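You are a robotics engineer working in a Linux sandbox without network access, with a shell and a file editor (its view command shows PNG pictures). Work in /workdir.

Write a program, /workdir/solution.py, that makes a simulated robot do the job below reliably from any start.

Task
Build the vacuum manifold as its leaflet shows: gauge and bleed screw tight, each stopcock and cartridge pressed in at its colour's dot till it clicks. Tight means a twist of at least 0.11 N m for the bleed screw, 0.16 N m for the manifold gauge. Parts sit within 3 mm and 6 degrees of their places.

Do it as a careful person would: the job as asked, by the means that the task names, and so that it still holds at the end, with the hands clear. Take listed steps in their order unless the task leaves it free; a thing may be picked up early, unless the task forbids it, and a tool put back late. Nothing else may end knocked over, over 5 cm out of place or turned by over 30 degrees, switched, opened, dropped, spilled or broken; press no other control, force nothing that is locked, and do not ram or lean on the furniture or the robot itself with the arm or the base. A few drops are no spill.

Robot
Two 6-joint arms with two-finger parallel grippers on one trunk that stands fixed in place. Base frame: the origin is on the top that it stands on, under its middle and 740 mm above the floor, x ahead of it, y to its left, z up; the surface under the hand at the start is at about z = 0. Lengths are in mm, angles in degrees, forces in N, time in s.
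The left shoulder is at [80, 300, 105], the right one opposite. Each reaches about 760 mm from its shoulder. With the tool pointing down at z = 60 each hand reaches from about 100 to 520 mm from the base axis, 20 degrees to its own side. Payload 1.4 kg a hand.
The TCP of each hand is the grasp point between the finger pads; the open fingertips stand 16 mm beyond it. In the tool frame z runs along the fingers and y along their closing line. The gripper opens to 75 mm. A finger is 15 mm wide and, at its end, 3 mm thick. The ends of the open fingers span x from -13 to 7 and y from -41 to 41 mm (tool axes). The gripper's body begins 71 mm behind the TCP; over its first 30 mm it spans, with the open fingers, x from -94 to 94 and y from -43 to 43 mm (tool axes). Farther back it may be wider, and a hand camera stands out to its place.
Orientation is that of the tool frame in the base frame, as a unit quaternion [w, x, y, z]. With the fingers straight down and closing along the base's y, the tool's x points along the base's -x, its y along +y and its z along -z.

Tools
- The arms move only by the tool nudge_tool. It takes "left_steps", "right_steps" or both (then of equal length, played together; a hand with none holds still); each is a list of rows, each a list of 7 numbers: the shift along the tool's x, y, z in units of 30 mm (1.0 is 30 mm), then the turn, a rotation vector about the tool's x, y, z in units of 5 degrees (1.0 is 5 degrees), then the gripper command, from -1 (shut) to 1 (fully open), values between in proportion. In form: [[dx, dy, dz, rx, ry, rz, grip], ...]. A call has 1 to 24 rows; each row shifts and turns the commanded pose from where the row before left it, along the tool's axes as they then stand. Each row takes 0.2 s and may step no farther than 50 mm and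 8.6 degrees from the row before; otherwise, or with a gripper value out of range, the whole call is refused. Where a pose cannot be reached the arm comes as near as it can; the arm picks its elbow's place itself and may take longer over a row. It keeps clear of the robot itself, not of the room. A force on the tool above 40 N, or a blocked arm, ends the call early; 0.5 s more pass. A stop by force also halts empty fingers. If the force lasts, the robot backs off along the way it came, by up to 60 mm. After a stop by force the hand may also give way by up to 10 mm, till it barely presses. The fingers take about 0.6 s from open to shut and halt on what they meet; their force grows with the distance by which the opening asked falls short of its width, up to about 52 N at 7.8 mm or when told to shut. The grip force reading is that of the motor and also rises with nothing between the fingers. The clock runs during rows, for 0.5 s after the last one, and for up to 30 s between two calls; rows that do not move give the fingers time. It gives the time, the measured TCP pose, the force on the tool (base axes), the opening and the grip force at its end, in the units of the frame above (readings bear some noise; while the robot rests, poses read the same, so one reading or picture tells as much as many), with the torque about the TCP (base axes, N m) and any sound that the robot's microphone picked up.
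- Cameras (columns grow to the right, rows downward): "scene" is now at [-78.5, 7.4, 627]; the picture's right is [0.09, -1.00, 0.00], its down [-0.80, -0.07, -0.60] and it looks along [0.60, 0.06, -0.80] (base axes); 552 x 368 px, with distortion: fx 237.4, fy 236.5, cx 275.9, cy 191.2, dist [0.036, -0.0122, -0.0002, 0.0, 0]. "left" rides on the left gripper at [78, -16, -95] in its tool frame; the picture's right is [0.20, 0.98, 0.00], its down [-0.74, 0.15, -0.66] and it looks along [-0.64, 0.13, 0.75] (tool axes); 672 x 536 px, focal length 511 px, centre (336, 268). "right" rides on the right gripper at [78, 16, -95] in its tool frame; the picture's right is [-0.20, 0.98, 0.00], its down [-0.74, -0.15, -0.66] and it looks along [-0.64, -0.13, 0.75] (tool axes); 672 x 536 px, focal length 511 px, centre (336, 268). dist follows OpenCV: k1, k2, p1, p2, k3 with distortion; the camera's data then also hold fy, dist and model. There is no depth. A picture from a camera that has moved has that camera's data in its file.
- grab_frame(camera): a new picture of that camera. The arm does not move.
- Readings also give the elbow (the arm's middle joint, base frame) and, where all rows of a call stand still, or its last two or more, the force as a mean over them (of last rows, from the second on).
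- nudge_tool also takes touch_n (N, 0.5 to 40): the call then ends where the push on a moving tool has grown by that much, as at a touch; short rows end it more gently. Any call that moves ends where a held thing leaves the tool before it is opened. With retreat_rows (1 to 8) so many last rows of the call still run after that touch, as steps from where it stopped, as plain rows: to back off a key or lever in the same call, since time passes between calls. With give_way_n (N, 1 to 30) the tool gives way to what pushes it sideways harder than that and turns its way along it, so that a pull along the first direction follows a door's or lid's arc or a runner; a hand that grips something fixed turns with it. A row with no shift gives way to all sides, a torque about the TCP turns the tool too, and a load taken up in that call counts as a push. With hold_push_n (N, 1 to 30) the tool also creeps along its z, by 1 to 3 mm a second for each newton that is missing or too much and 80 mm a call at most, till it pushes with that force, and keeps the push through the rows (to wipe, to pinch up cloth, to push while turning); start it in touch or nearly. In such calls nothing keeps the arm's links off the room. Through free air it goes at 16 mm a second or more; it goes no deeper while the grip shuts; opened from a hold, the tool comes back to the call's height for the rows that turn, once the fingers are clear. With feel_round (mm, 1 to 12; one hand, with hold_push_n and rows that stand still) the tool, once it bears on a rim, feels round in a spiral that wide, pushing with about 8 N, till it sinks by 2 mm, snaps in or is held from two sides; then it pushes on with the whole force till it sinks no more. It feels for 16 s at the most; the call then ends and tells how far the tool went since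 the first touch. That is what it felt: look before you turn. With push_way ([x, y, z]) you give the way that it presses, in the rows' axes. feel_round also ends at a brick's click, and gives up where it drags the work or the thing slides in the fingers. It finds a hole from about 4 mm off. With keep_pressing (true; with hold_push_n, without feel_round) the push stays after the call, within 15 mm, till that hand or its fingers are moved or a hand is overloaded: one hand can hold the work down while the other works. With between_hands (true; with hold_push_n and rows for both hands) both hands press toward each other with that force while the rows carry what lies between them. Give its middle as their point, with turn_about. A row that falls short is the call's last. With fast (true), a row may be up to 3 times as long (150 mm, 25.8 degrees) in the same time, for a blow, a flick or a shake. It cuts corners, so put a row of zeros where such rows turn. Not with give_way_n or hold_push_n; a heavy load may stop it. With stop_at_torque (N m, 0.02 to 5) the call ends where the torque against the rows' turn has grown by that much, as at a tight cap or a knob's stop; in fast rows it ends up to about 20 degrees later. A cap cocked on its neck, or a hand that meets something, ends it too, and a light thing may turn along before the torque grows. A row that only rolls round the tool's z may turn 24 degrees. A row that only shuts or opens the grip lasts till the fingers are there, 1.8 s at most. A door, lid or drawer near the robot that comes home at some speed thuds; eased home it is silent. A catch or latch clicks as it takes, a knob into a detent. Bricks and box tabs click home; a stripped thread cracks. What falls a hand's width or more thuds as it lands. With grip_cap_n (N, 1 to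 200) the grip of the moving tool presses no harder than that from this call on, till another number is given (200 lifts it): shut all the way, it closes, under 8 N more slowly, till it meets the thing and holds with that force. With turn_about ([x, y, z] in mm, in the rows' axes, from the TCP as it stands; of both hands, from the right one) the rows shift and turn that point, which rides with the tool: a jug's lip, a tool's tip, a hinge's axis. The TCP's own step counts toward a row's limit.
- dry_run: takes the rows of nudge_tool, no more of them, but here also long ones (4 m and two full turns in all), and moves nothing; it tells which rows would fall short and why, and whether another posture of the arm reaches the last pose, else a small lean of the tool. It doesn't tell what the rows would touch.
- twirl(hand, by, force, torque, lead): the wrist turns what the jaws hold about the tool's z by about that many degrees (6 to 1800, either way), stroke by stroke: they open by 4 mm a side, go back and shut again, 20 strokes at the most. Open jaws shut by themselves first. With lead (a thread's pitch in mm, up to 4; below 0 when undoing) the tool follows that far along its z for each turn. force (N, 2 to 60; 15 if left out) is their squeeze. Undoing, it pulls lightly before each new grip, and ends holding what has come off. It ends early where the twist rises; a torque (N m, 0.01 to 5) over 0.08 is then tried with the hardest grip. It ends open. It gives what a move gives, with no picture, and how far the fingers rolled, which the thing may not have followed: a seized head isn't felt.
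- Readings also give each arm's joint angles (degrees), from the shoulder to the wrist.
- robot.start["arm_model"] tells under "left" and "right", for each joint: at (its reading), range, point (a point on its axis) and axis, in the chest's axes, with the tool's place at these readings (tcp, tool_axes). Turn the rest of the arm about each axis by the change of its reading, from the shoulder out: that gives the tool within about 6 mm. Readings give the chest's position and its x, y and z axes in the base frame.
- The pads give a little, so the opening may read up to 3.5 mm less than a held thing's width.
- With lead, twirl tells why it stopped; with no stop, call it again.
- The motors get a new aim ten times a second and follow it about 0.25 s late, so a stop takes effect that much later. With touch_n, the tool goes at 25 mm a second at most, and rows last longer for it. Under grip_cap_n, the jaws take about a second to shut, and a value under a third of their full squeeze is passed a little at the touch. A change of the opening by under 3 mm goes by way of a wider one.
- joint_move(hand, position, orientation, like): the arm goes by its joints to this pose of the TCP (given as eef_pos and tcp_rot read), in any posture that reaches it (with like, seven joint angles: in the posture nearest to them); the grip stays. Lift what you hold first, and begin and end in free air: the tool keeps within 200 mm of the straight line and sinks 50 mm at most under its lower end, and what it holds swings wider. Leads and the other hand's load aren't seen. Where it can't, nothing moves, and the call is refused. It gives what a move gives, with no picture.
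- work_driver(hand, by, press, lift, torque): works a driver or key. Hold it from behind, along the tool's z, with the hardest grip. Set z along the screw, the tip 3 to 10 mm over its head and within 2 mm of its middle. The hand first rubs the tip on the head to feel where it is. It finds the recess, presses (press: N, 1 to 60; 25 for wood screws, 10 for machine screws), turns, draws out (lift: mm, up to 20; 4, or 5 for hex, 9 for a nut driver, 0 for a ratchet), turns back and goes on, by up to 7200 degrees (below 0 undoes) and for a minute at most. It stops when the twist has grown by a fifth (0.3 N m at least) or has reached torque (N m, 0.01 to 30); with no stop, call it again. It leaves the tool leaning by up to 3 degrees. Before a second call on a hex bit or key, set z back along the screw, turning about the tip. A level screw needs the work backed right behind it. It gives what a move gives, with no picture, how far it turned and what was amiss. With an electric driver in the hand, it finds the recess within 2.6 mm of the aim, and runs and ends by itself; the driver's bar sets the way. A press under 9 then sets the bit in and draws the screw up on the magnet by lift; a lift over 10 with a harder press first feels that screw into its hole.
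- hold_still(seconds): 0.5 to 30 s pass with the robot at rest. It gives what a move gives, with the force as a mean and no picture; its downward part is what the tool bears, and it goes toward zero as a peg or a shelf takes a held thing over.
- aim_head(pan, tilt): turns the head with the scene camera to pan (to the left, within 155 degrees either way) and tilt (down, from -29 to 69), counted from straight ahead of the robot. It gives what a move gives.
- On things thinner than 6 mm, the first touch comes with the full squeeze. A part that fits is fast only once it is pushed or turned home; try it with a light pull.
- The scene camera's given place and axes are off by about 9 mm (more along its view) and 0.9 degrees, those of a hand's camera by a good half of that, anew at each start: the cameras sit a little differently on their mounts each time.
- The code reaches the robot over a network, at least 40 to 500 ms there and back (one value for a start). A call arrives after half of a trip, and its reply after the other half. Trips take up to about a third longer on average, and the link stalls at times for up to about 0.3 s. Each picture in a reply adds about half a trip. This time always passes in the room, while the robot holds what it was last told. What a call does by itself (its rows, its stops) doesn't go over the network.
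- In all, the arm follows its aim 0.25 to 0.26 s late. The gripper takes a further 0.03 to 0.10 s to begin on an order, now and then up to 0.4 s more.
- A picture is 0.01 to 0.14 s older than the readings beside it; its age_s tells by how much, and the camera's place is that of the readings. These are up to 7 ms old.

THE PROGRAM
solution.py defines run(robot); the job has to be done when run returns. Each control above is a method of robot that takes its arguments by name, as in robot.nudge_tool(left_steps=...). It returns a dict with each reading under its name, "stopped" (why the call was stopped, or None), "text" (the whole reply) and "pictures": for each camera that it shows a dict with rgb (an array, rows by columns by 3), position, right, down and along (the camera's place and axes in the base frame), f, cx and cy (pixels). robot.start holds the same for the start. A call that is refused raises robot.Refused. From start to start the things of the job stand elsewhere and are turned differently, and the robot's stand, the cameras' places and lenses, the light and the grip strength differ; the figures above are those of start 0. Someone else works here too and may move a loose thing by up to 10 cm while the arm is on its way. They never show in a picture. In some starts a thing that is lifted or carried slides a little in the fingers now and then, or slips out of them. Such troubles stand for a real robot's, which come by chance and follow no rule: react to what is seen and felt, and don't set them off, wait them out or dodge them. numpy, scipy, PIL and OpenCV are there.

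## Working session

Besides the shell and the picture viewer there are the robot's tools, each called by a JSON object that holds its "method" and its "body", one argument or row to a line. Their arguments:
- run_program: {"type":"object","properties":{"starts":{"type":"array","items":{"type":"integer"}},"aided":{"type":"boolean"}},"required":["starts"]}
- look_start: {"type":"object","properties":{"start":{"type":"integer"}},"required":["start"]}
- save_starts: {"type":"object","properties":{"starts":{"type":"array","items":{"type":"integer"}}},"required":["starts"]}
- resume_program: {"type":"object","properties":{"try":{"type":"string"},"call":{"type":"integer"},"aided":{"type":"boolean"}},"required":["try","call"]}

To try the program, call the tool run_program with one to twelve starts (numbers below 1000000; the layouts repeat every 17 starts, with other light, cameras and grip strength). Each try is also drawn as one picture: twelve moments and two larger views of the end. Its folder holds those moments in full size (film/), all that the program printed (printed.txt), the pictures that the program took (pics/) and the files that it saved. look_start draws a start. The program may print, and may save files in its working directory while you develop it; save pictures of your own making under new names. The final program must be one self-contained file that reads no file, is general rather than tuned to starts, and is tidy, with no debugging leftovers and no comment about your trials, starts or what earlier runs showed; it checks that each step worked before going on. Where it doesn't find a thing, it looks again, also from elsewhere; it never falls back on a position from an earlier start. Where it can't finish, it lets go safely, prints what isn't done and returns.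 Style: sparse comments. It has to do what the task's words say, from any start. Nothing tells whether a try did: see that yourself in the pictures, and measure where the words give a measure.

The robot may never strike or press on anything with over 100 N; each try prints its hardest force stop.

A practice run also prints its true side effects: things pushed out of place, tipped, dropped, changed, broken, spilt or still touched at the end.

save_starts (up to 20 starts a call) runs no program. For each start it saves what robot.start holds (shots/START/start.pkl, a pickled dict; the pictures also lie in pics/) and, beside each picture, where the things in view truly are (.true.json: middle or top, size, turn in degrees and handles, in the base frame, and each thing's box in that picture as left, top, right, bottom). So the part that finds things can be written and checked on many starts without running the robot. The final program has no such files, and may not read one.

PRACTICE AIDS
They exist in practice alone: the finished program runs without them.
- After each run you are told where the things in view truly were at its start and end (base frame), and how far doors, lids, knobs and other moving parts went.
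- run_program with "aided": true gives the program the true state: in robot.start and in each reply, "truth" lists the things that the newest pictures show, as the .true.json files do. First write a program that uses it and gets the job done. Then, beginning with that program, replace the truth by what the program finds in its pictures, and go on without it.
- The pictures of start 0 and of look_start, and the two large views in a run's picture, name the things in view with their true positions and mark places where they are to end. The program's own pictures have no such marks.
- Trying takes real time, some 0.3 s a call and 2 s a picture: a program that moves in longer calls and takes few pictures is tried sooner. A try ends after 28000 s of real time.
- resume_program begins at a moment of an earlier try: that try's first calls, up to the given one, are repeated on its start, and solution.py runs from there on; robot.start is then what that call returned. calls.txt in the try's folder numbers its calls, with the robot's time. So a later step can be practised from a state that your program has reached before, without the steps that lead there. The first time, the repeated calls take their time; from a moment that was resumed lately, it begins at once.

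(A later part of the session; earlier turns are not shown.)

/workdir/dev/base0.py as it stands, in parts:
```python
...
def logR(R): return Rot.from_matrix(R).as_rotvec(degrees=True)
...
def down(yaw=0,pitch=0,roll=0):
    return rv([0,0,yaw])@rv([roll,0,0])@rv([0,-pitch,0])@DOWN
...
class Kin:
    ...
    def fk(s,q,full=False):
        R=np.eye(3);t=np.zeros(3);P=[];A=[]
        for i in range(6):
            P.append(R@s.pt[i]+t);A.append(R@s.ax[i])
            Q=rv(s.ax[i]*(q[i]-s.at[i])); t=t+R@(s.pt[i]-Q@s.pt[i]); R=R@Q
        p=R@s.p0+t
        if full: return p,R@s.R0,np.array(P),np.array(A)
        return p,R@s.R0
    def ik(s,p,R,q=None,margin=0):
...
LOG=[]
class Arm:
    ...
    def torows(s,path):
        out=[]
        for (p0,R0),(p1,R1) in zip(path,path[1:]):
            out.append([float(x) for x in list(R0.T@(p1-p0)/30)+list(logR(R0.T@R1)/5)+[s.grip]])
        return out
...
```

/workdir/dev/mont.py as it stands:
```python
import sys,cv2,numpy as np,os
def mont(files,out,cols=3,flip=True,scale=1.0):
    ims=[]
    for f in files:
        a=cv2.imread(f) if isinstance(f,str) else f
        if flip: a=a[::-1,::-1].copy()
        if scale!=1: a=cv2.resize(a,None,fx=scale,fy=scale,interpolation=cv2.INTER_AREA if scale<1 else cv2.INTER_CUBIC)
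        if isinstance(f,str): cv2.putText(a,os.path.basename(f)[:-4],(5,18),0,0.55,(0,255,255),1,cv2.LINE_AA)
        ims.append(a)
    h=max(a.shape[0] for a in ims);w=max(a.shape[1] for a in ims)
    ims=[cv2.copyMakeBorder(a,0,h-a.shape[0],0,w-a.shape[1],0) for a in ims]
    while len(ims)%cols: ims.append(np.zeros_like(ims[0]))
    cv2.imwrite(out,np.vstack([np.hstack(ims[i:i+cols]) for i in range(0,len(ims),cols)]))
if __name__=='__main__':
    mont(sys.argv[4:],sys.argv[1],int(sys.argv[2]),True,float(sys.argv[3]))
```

View /workdir/v/a.png

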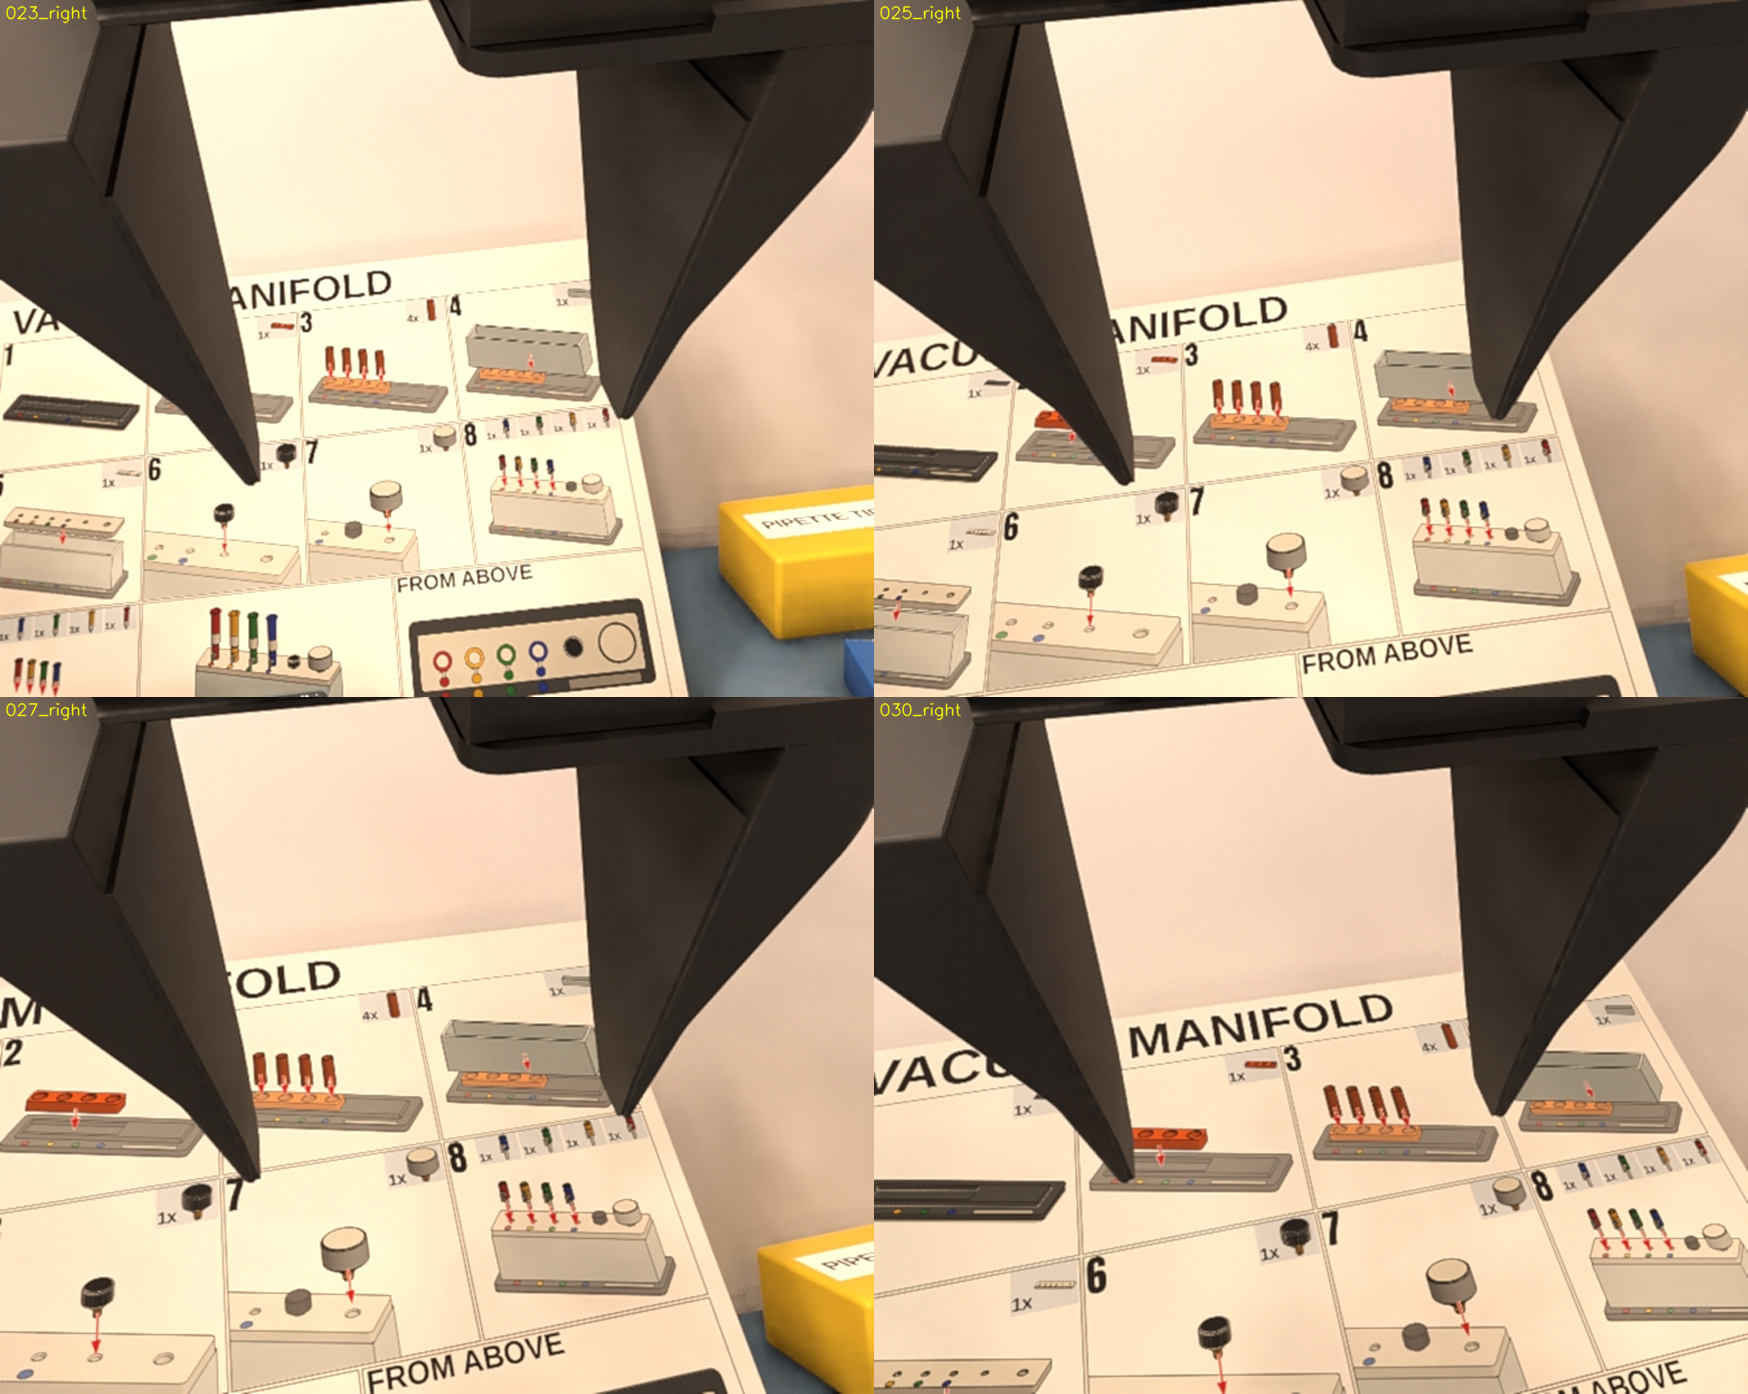

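View /workdir/v/b.png

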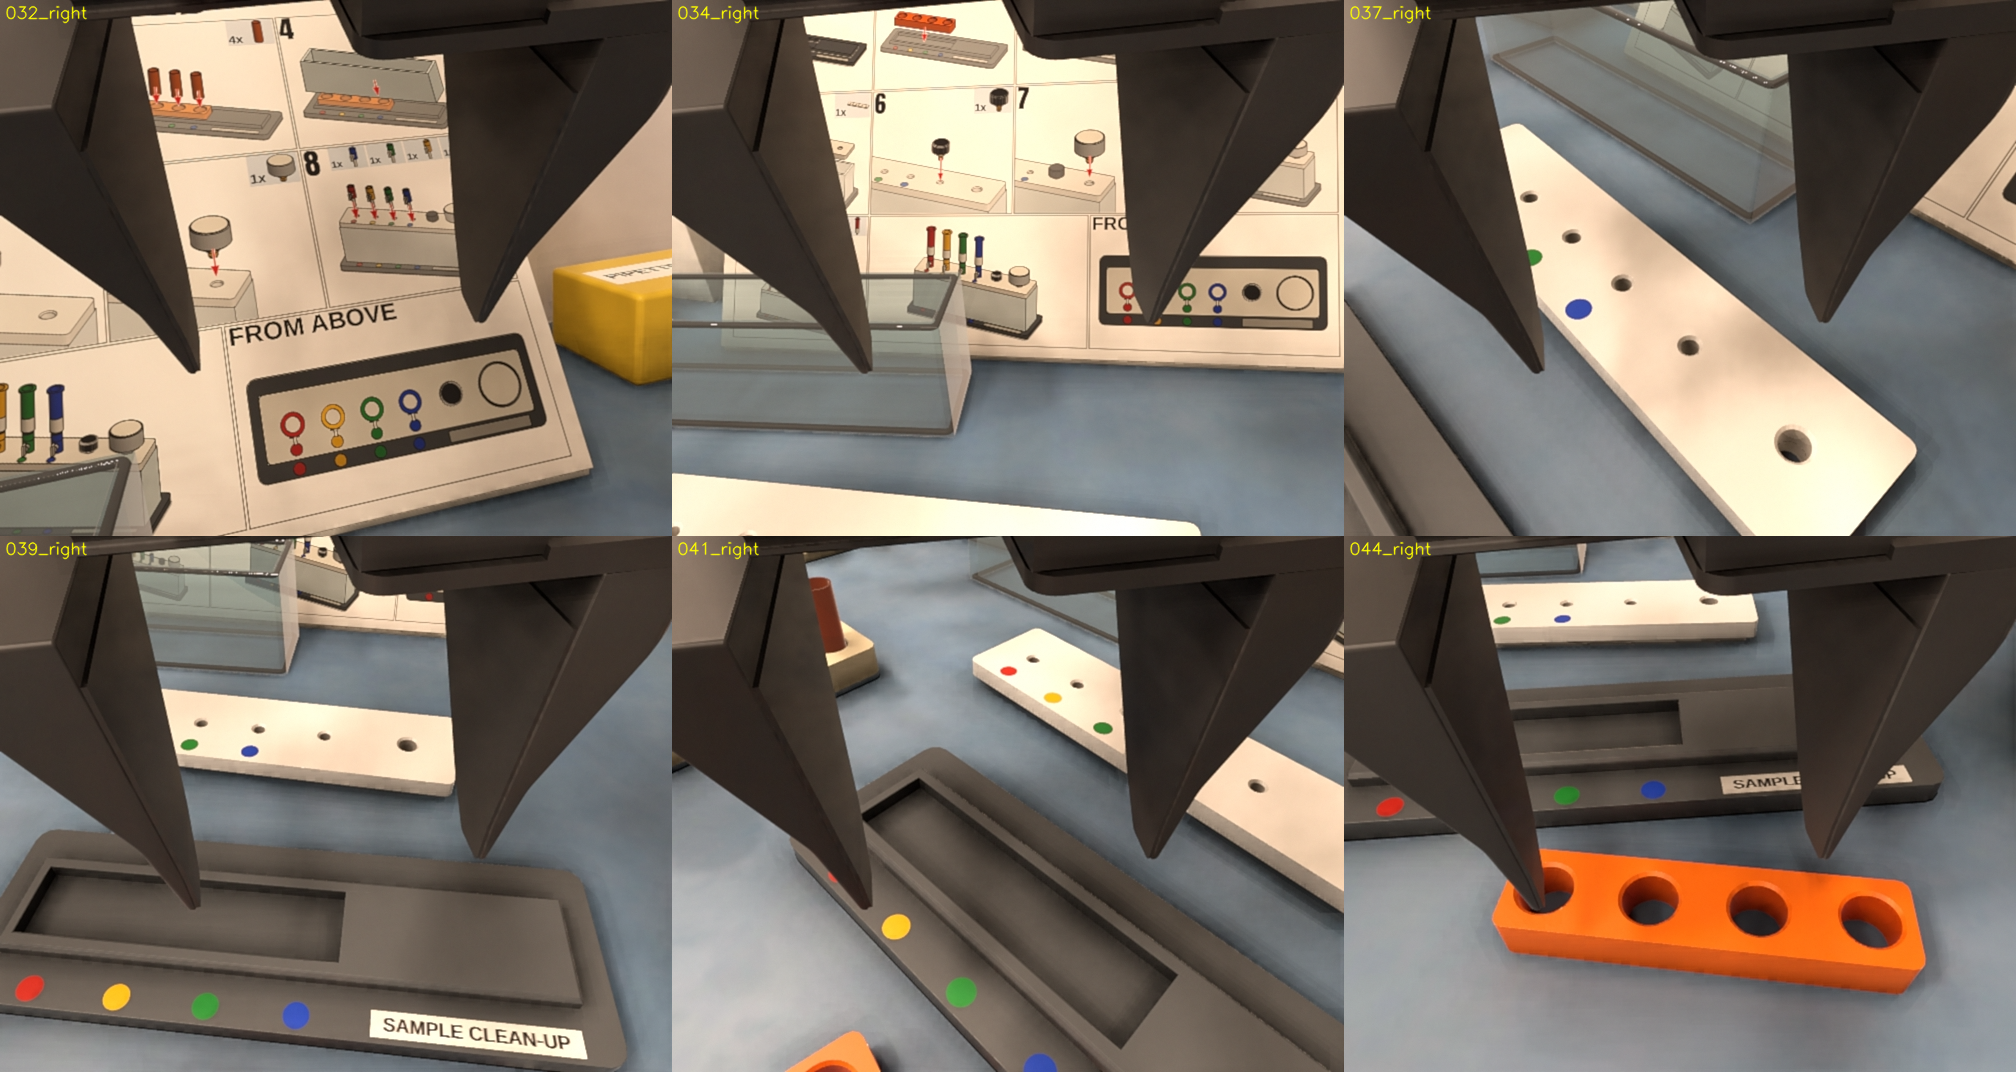

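```bash
cd /workdir/runs/004_start0/pics; python3 /workdir/dev/mont.py /workdir/v/a.png 3 1 047_right.png 049_right.png 051_right.png 054_right.png 059_right.png 064_right.png; python3 /workdir/dev/mont.py /workdir/v/b.png 3 1 069_left.png 071_left.png 074_left.png 078_left.png 081_left.png 083_left.png
```

```text
(no output)
```

View /workdir/v/a.png

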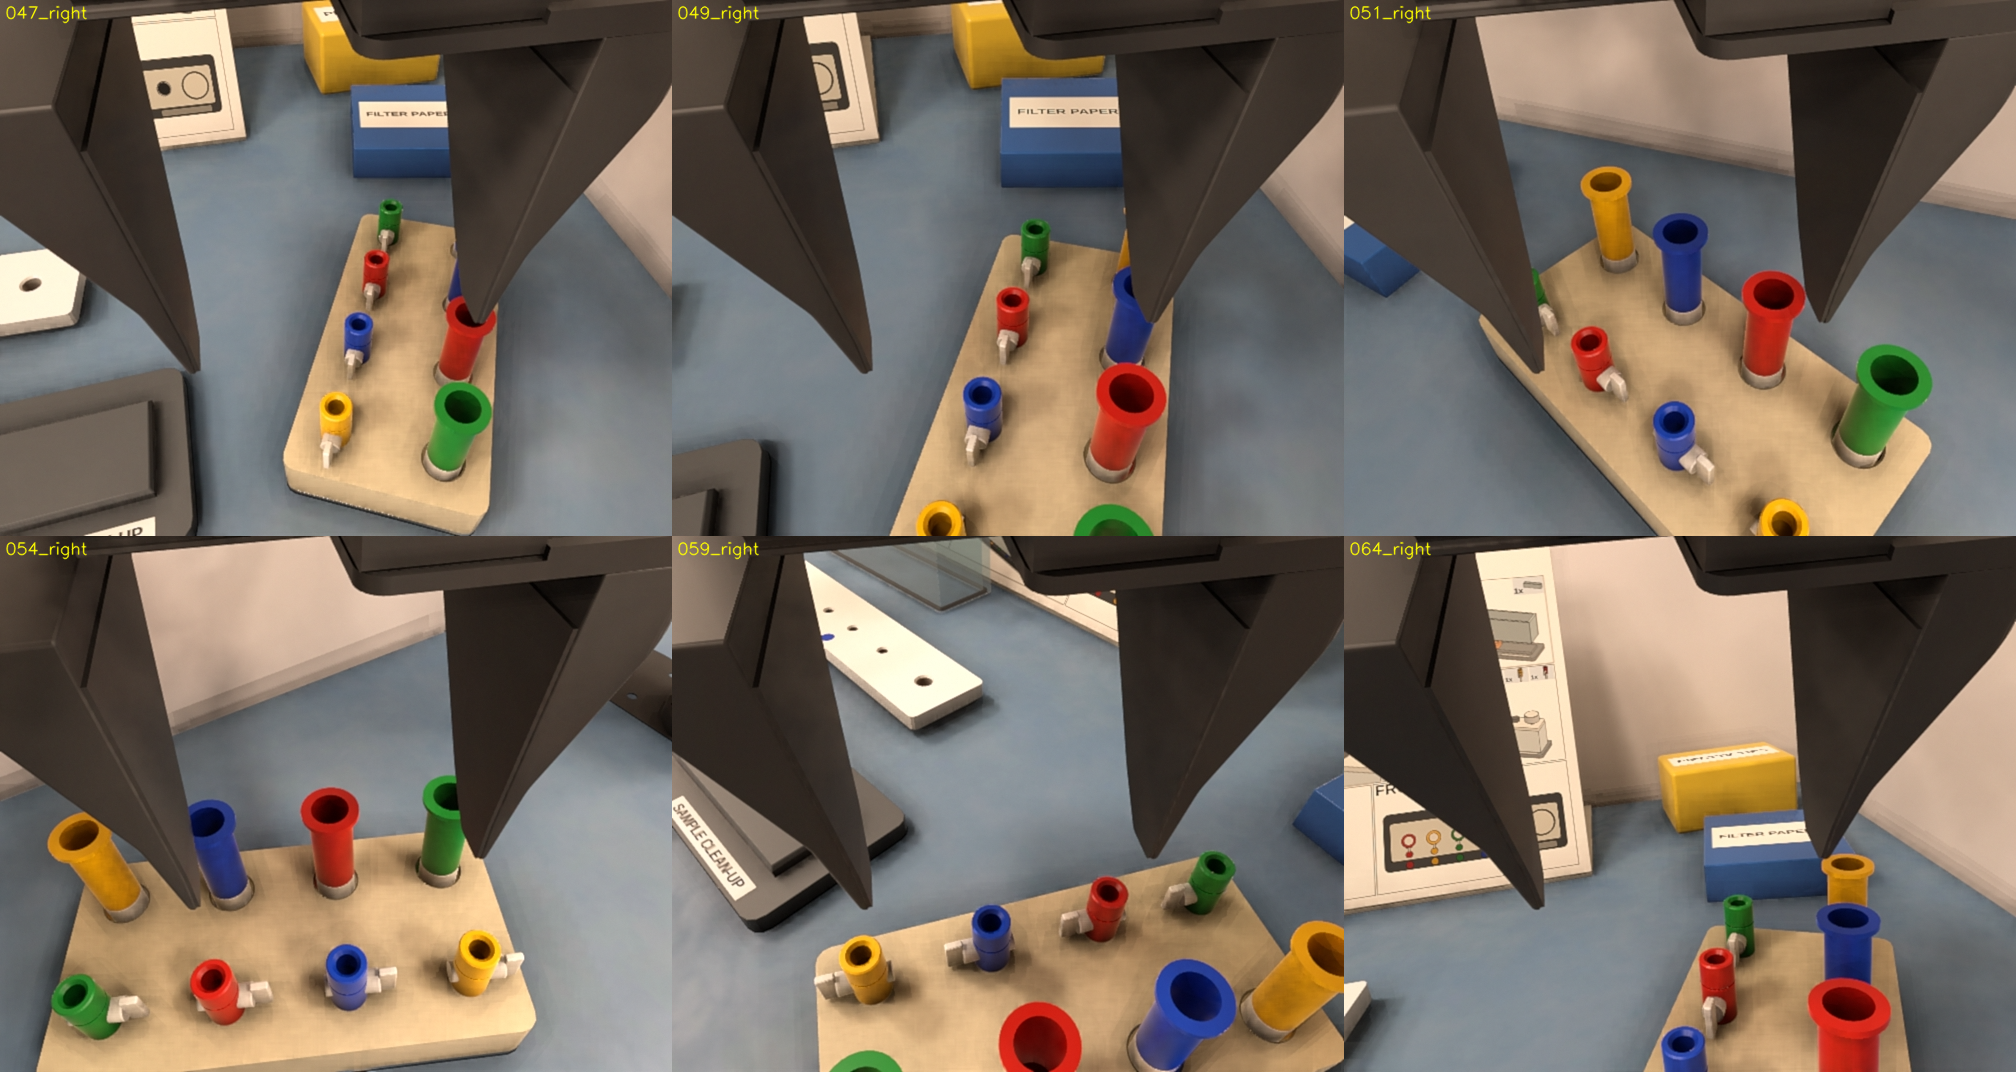

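View /workdir/v/b.png

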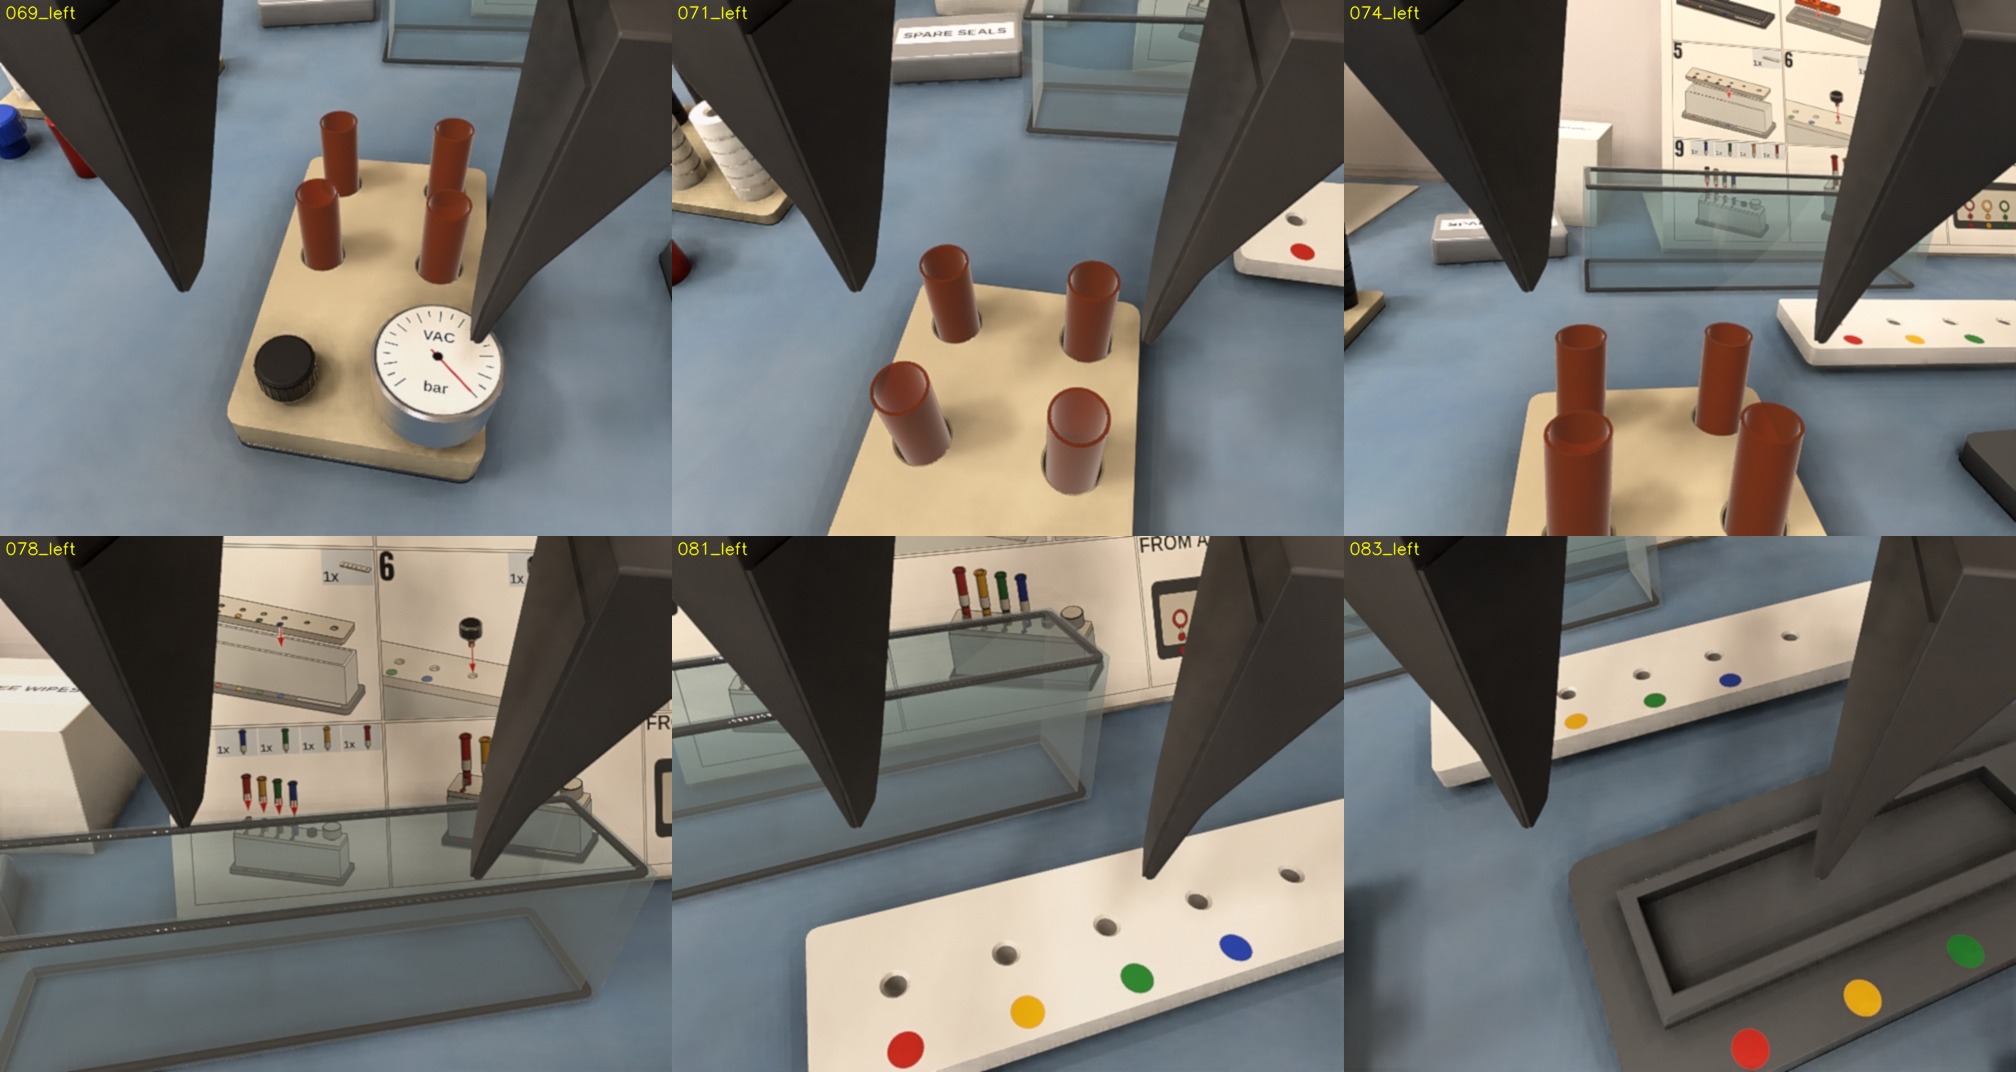

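View /workdir/runs/004_start0/film.png

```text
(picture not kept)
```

```bash
cd /workdir/runs/004_start0; python3 -c "
import cv2,glob
for f in sorted(glob.glob('film/*'))[:2]: print(f,cv2.imread(f).shape)
"; cat pics/037_right.json
```

```text
film/00_0s.png (400, 640, 3)
film/01_6s.png (400, 640, 3)
{"position": [356.5, -120.1, 165.5], "right": [-0.7495, 0.6621, -0.0047], "down": [0.4888, 0.5581, 0.6705], "along": [0.4465, 0.5002, -0.7419], "f": 510.7, "cx": 336.0, "cy": 268.0, "age_s": 0.042}
```

```bash
cd /workdir/runs/004_start0; python3 -c "
import cv2,glob,numpy as np
f=sorted(glob.glob('film/*'))
c=[(2,(360,0,560,200)),(4,(290,80,490,280)),(7,(400,100,600,300)),(9,(150,90,350,290)),(10,(200,10,400,210)),(11,(200,10,400,210))]
ims=[cv2.resize(cv2.imread(f[i])[b[1]:b[3],b[0]:b[2]],None,fx=2.7,fy=2.7,interpolation=cv2.INTER_CUBIC) for i,b in c]
a=np.vstack([np.hstack(ims[:3]),np.hstack(ims[3:])])
cv2.imwrite('/workdir/v/a.png',(255*(a/255.)**0.6).astype(np.uint8))
"
```

```text
(no output)
```

View /workdir/v/a.png

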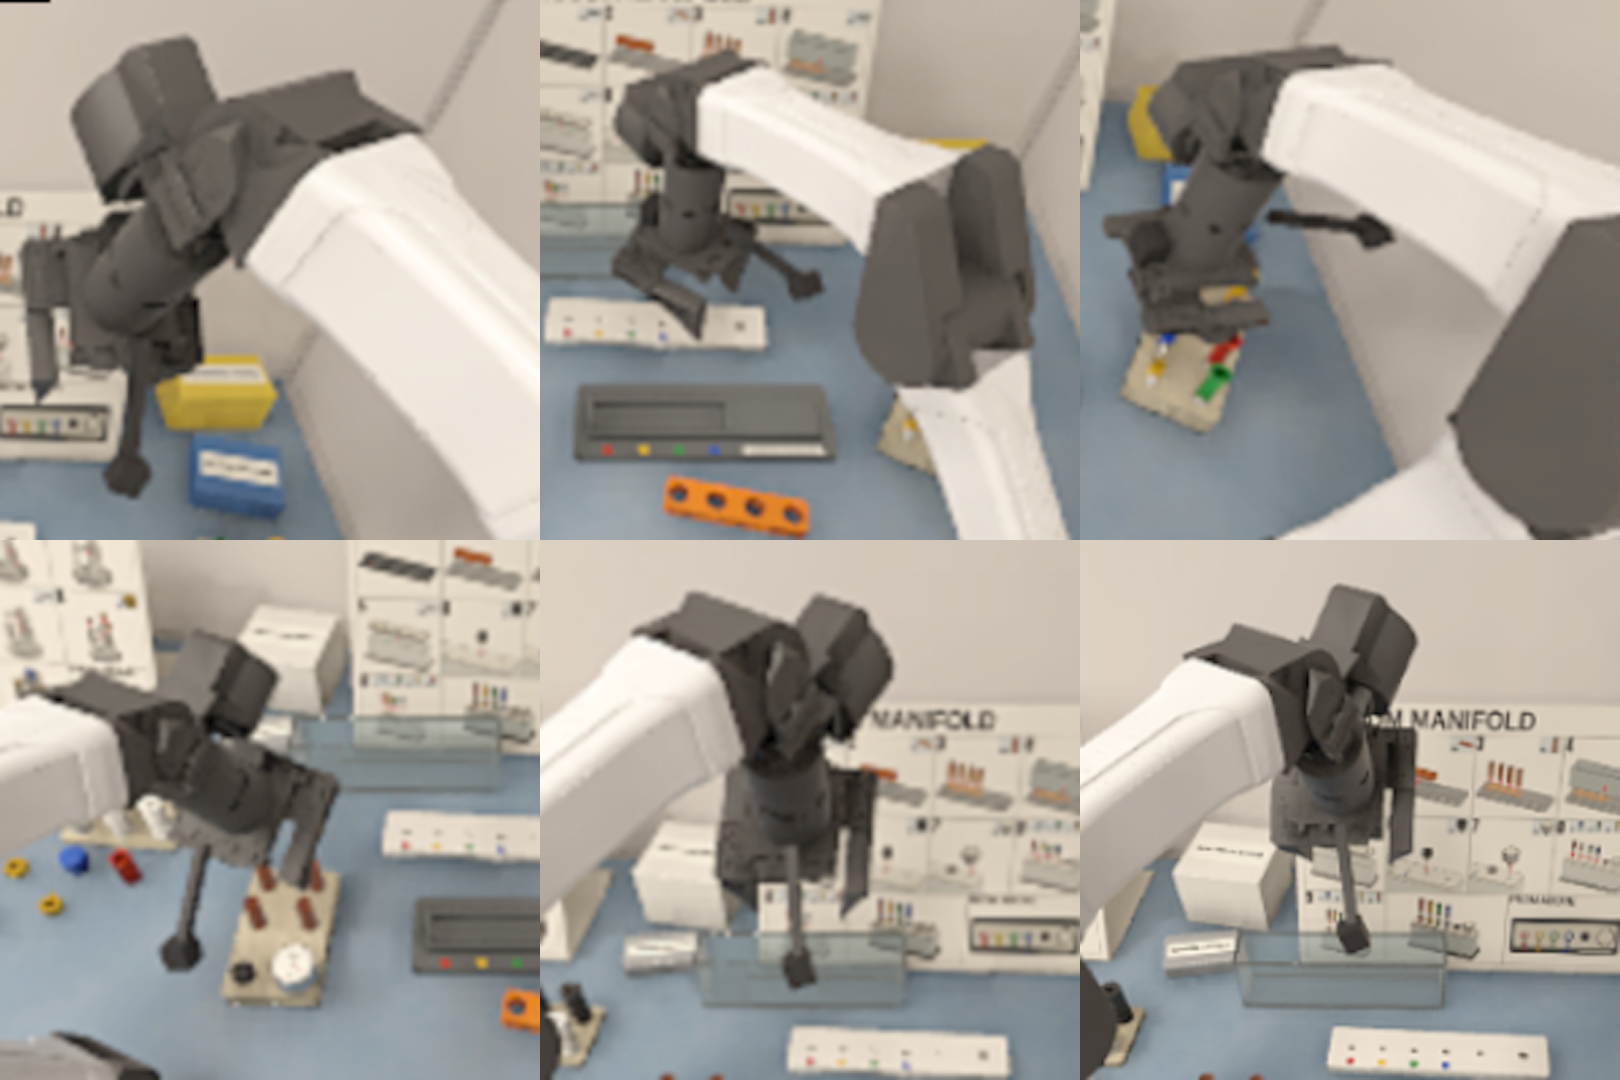

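```bash
cd /workdir && cat > dev/x2.py <<'EOF'
def R_quat(R):
    x,y,z,w=Rot.from_matrix(R).as_quat(); return [float(w),float(x),float(y),float(z)]
class Arm2(Arm):
    def sync(s,p,R):
        s.last=s.r.joint_move(hand=s.side,position=[float(x) for x in p],orientation=R_quat(R))
        print(s.last['text'][-500:])
        s.qc=s.k.ik(np.array(p,float),R,s.q())[0]; s.note('jm')
    def note(s,tag):
        LOG.append(dict(tag=tag,side=s.side,qc=s.qc.copy(),r={a:b for a,b in s.last.items() if a!='pictures'}))
    def goq(s,q1,tag='go',**k):
        q0=s.qc; (p0,R0),(p,R)=s.k.fk(q0),s.k.fk(q1)
        n=max(1,int(np.ceil(max(np.linalg.norm(p-p0)/28,np.linalg.norm(logR(R0.T@R))/6,np.abs(q1-q0).max()/7))))
        rows=s.torows([s.k.fk(q0+(q1-q0)*i/n) for i in range(n+1)])
        while rows:
            s.last=s.r.nudge_tool(**{s.side+'_steps':rows[:24]},**k); rows=rows[24:]
        s.qc=q1; s.note(tag)
        if s.last['stopped']: print('STOP',s.last['stopped'])
    def snap(s):
        r=s.r.grab_frame(camera=s.side); LOG.append(dict(tag='pic',side=s.side,q=s.q(),w=s.last[s.side+'_gripper_width'],qc=s.qc.copy(),pic=r['pictures'][s.side],truth=r.get('truth')))
def run(robot):
    T={t['name']:t for t in robot.start['truth']}
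    rng=np.random.default_rng(int(abs(T['manifold base']['centre'][0])))
    for side in ['right','left']:
        A=Arm2(robot,side); sg=1 if side=='left' else -1
        A.sync([340,sg*280,150],down(0,10))
        home=A.qc.copy()
        for g in [1,0.3,-0.4,-1]:
            A.grip=g; A.goq(A.qc); A.goq(A.qc); A.snap()
        A.grip=1
        names=['manifold base']*3+['manifold lid']*2+['vial insert']+(['red stopcock','blue stopcock'] if side=='right' else ['amber vial','bleed screw'])
        n=0
        while n<26:
            nm=names[n%len(names)]
            c=np.array(T[nm]['centre'])+[0,rng.uniform(-20,60)*(nm[0]=='m'),0]
            rad=np.degrees(np.arctan2(c[1]-sg*300,c[0]-60))
            R=down(rad+rng.uniform(-75,75),rng.uniform(-10,25),rng.uniform(-12,12))
            cam=np.array([78,-16*sg,-95.]); ray=np.array([-0.46,0.09*sg,0.88])
            p=c-R@(cam+ray*rng.uniform(170,270))
            if p[2]<(65 if nm[0] in 'mv' else 110) or p[0]>440 or abs(p[1])>400: continue
            q,e=A.k.ik(p,R,home,4)
            if e>0.1: continue
            bad=False
            for a in np.linspace(0,1,12):
                pp,RR=A.k.fk(A.qc+(q-A.qc)*a)
                for pt in [[0,40,16],[0,-40,16],[94,0,-75],[-94,0,-65]]:
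                    w=pp+RR@pt
                    if w[2]<(45 if abs(w[1])<110 and w[0]<420 else 95): bad=True
            if bad: 
                if rng.random()<0.02: A.goq(A.k.ik(np.array([280,sg*120,170.]),down(-sg*30,15),home)[0])
                continue
            A.goq(q); A.snap(); n+=1
            if n%4==0:
                for j in rng.choice(6,2,replace=False):
                    d=np.zeros(6); d[j]=rng.choice([-1.5,1.5]); A.goq(A.qc+d,'small')
                A.snap()
        A.goq(A.k.ik(np.array([280,sg*120,190.]),down(-sg*30,20),home)[0])
        A.goq(home)
        for j in range(6):
            for s_ in [1]*5+[-1]*8:
                d=np.zeros(6); d[j]=s_*(0.25 if j<3 else 0.5); A.goq(A.qc+d,'step%d'%j)
    for l in LOG:
        if 'pic' in l: l['pic']['rgb']=cv2.imencode('.png',l['pic']['rgb'])[1]
    pickle.dump(dict(log=LOG,start={a:b for a,b in robot.start.items() if a!='pictures'}),open('log.pkl','wb'))
EOF
cat dev/base0.py dev/x2.py > solution.py
```

```text
(no output)
```

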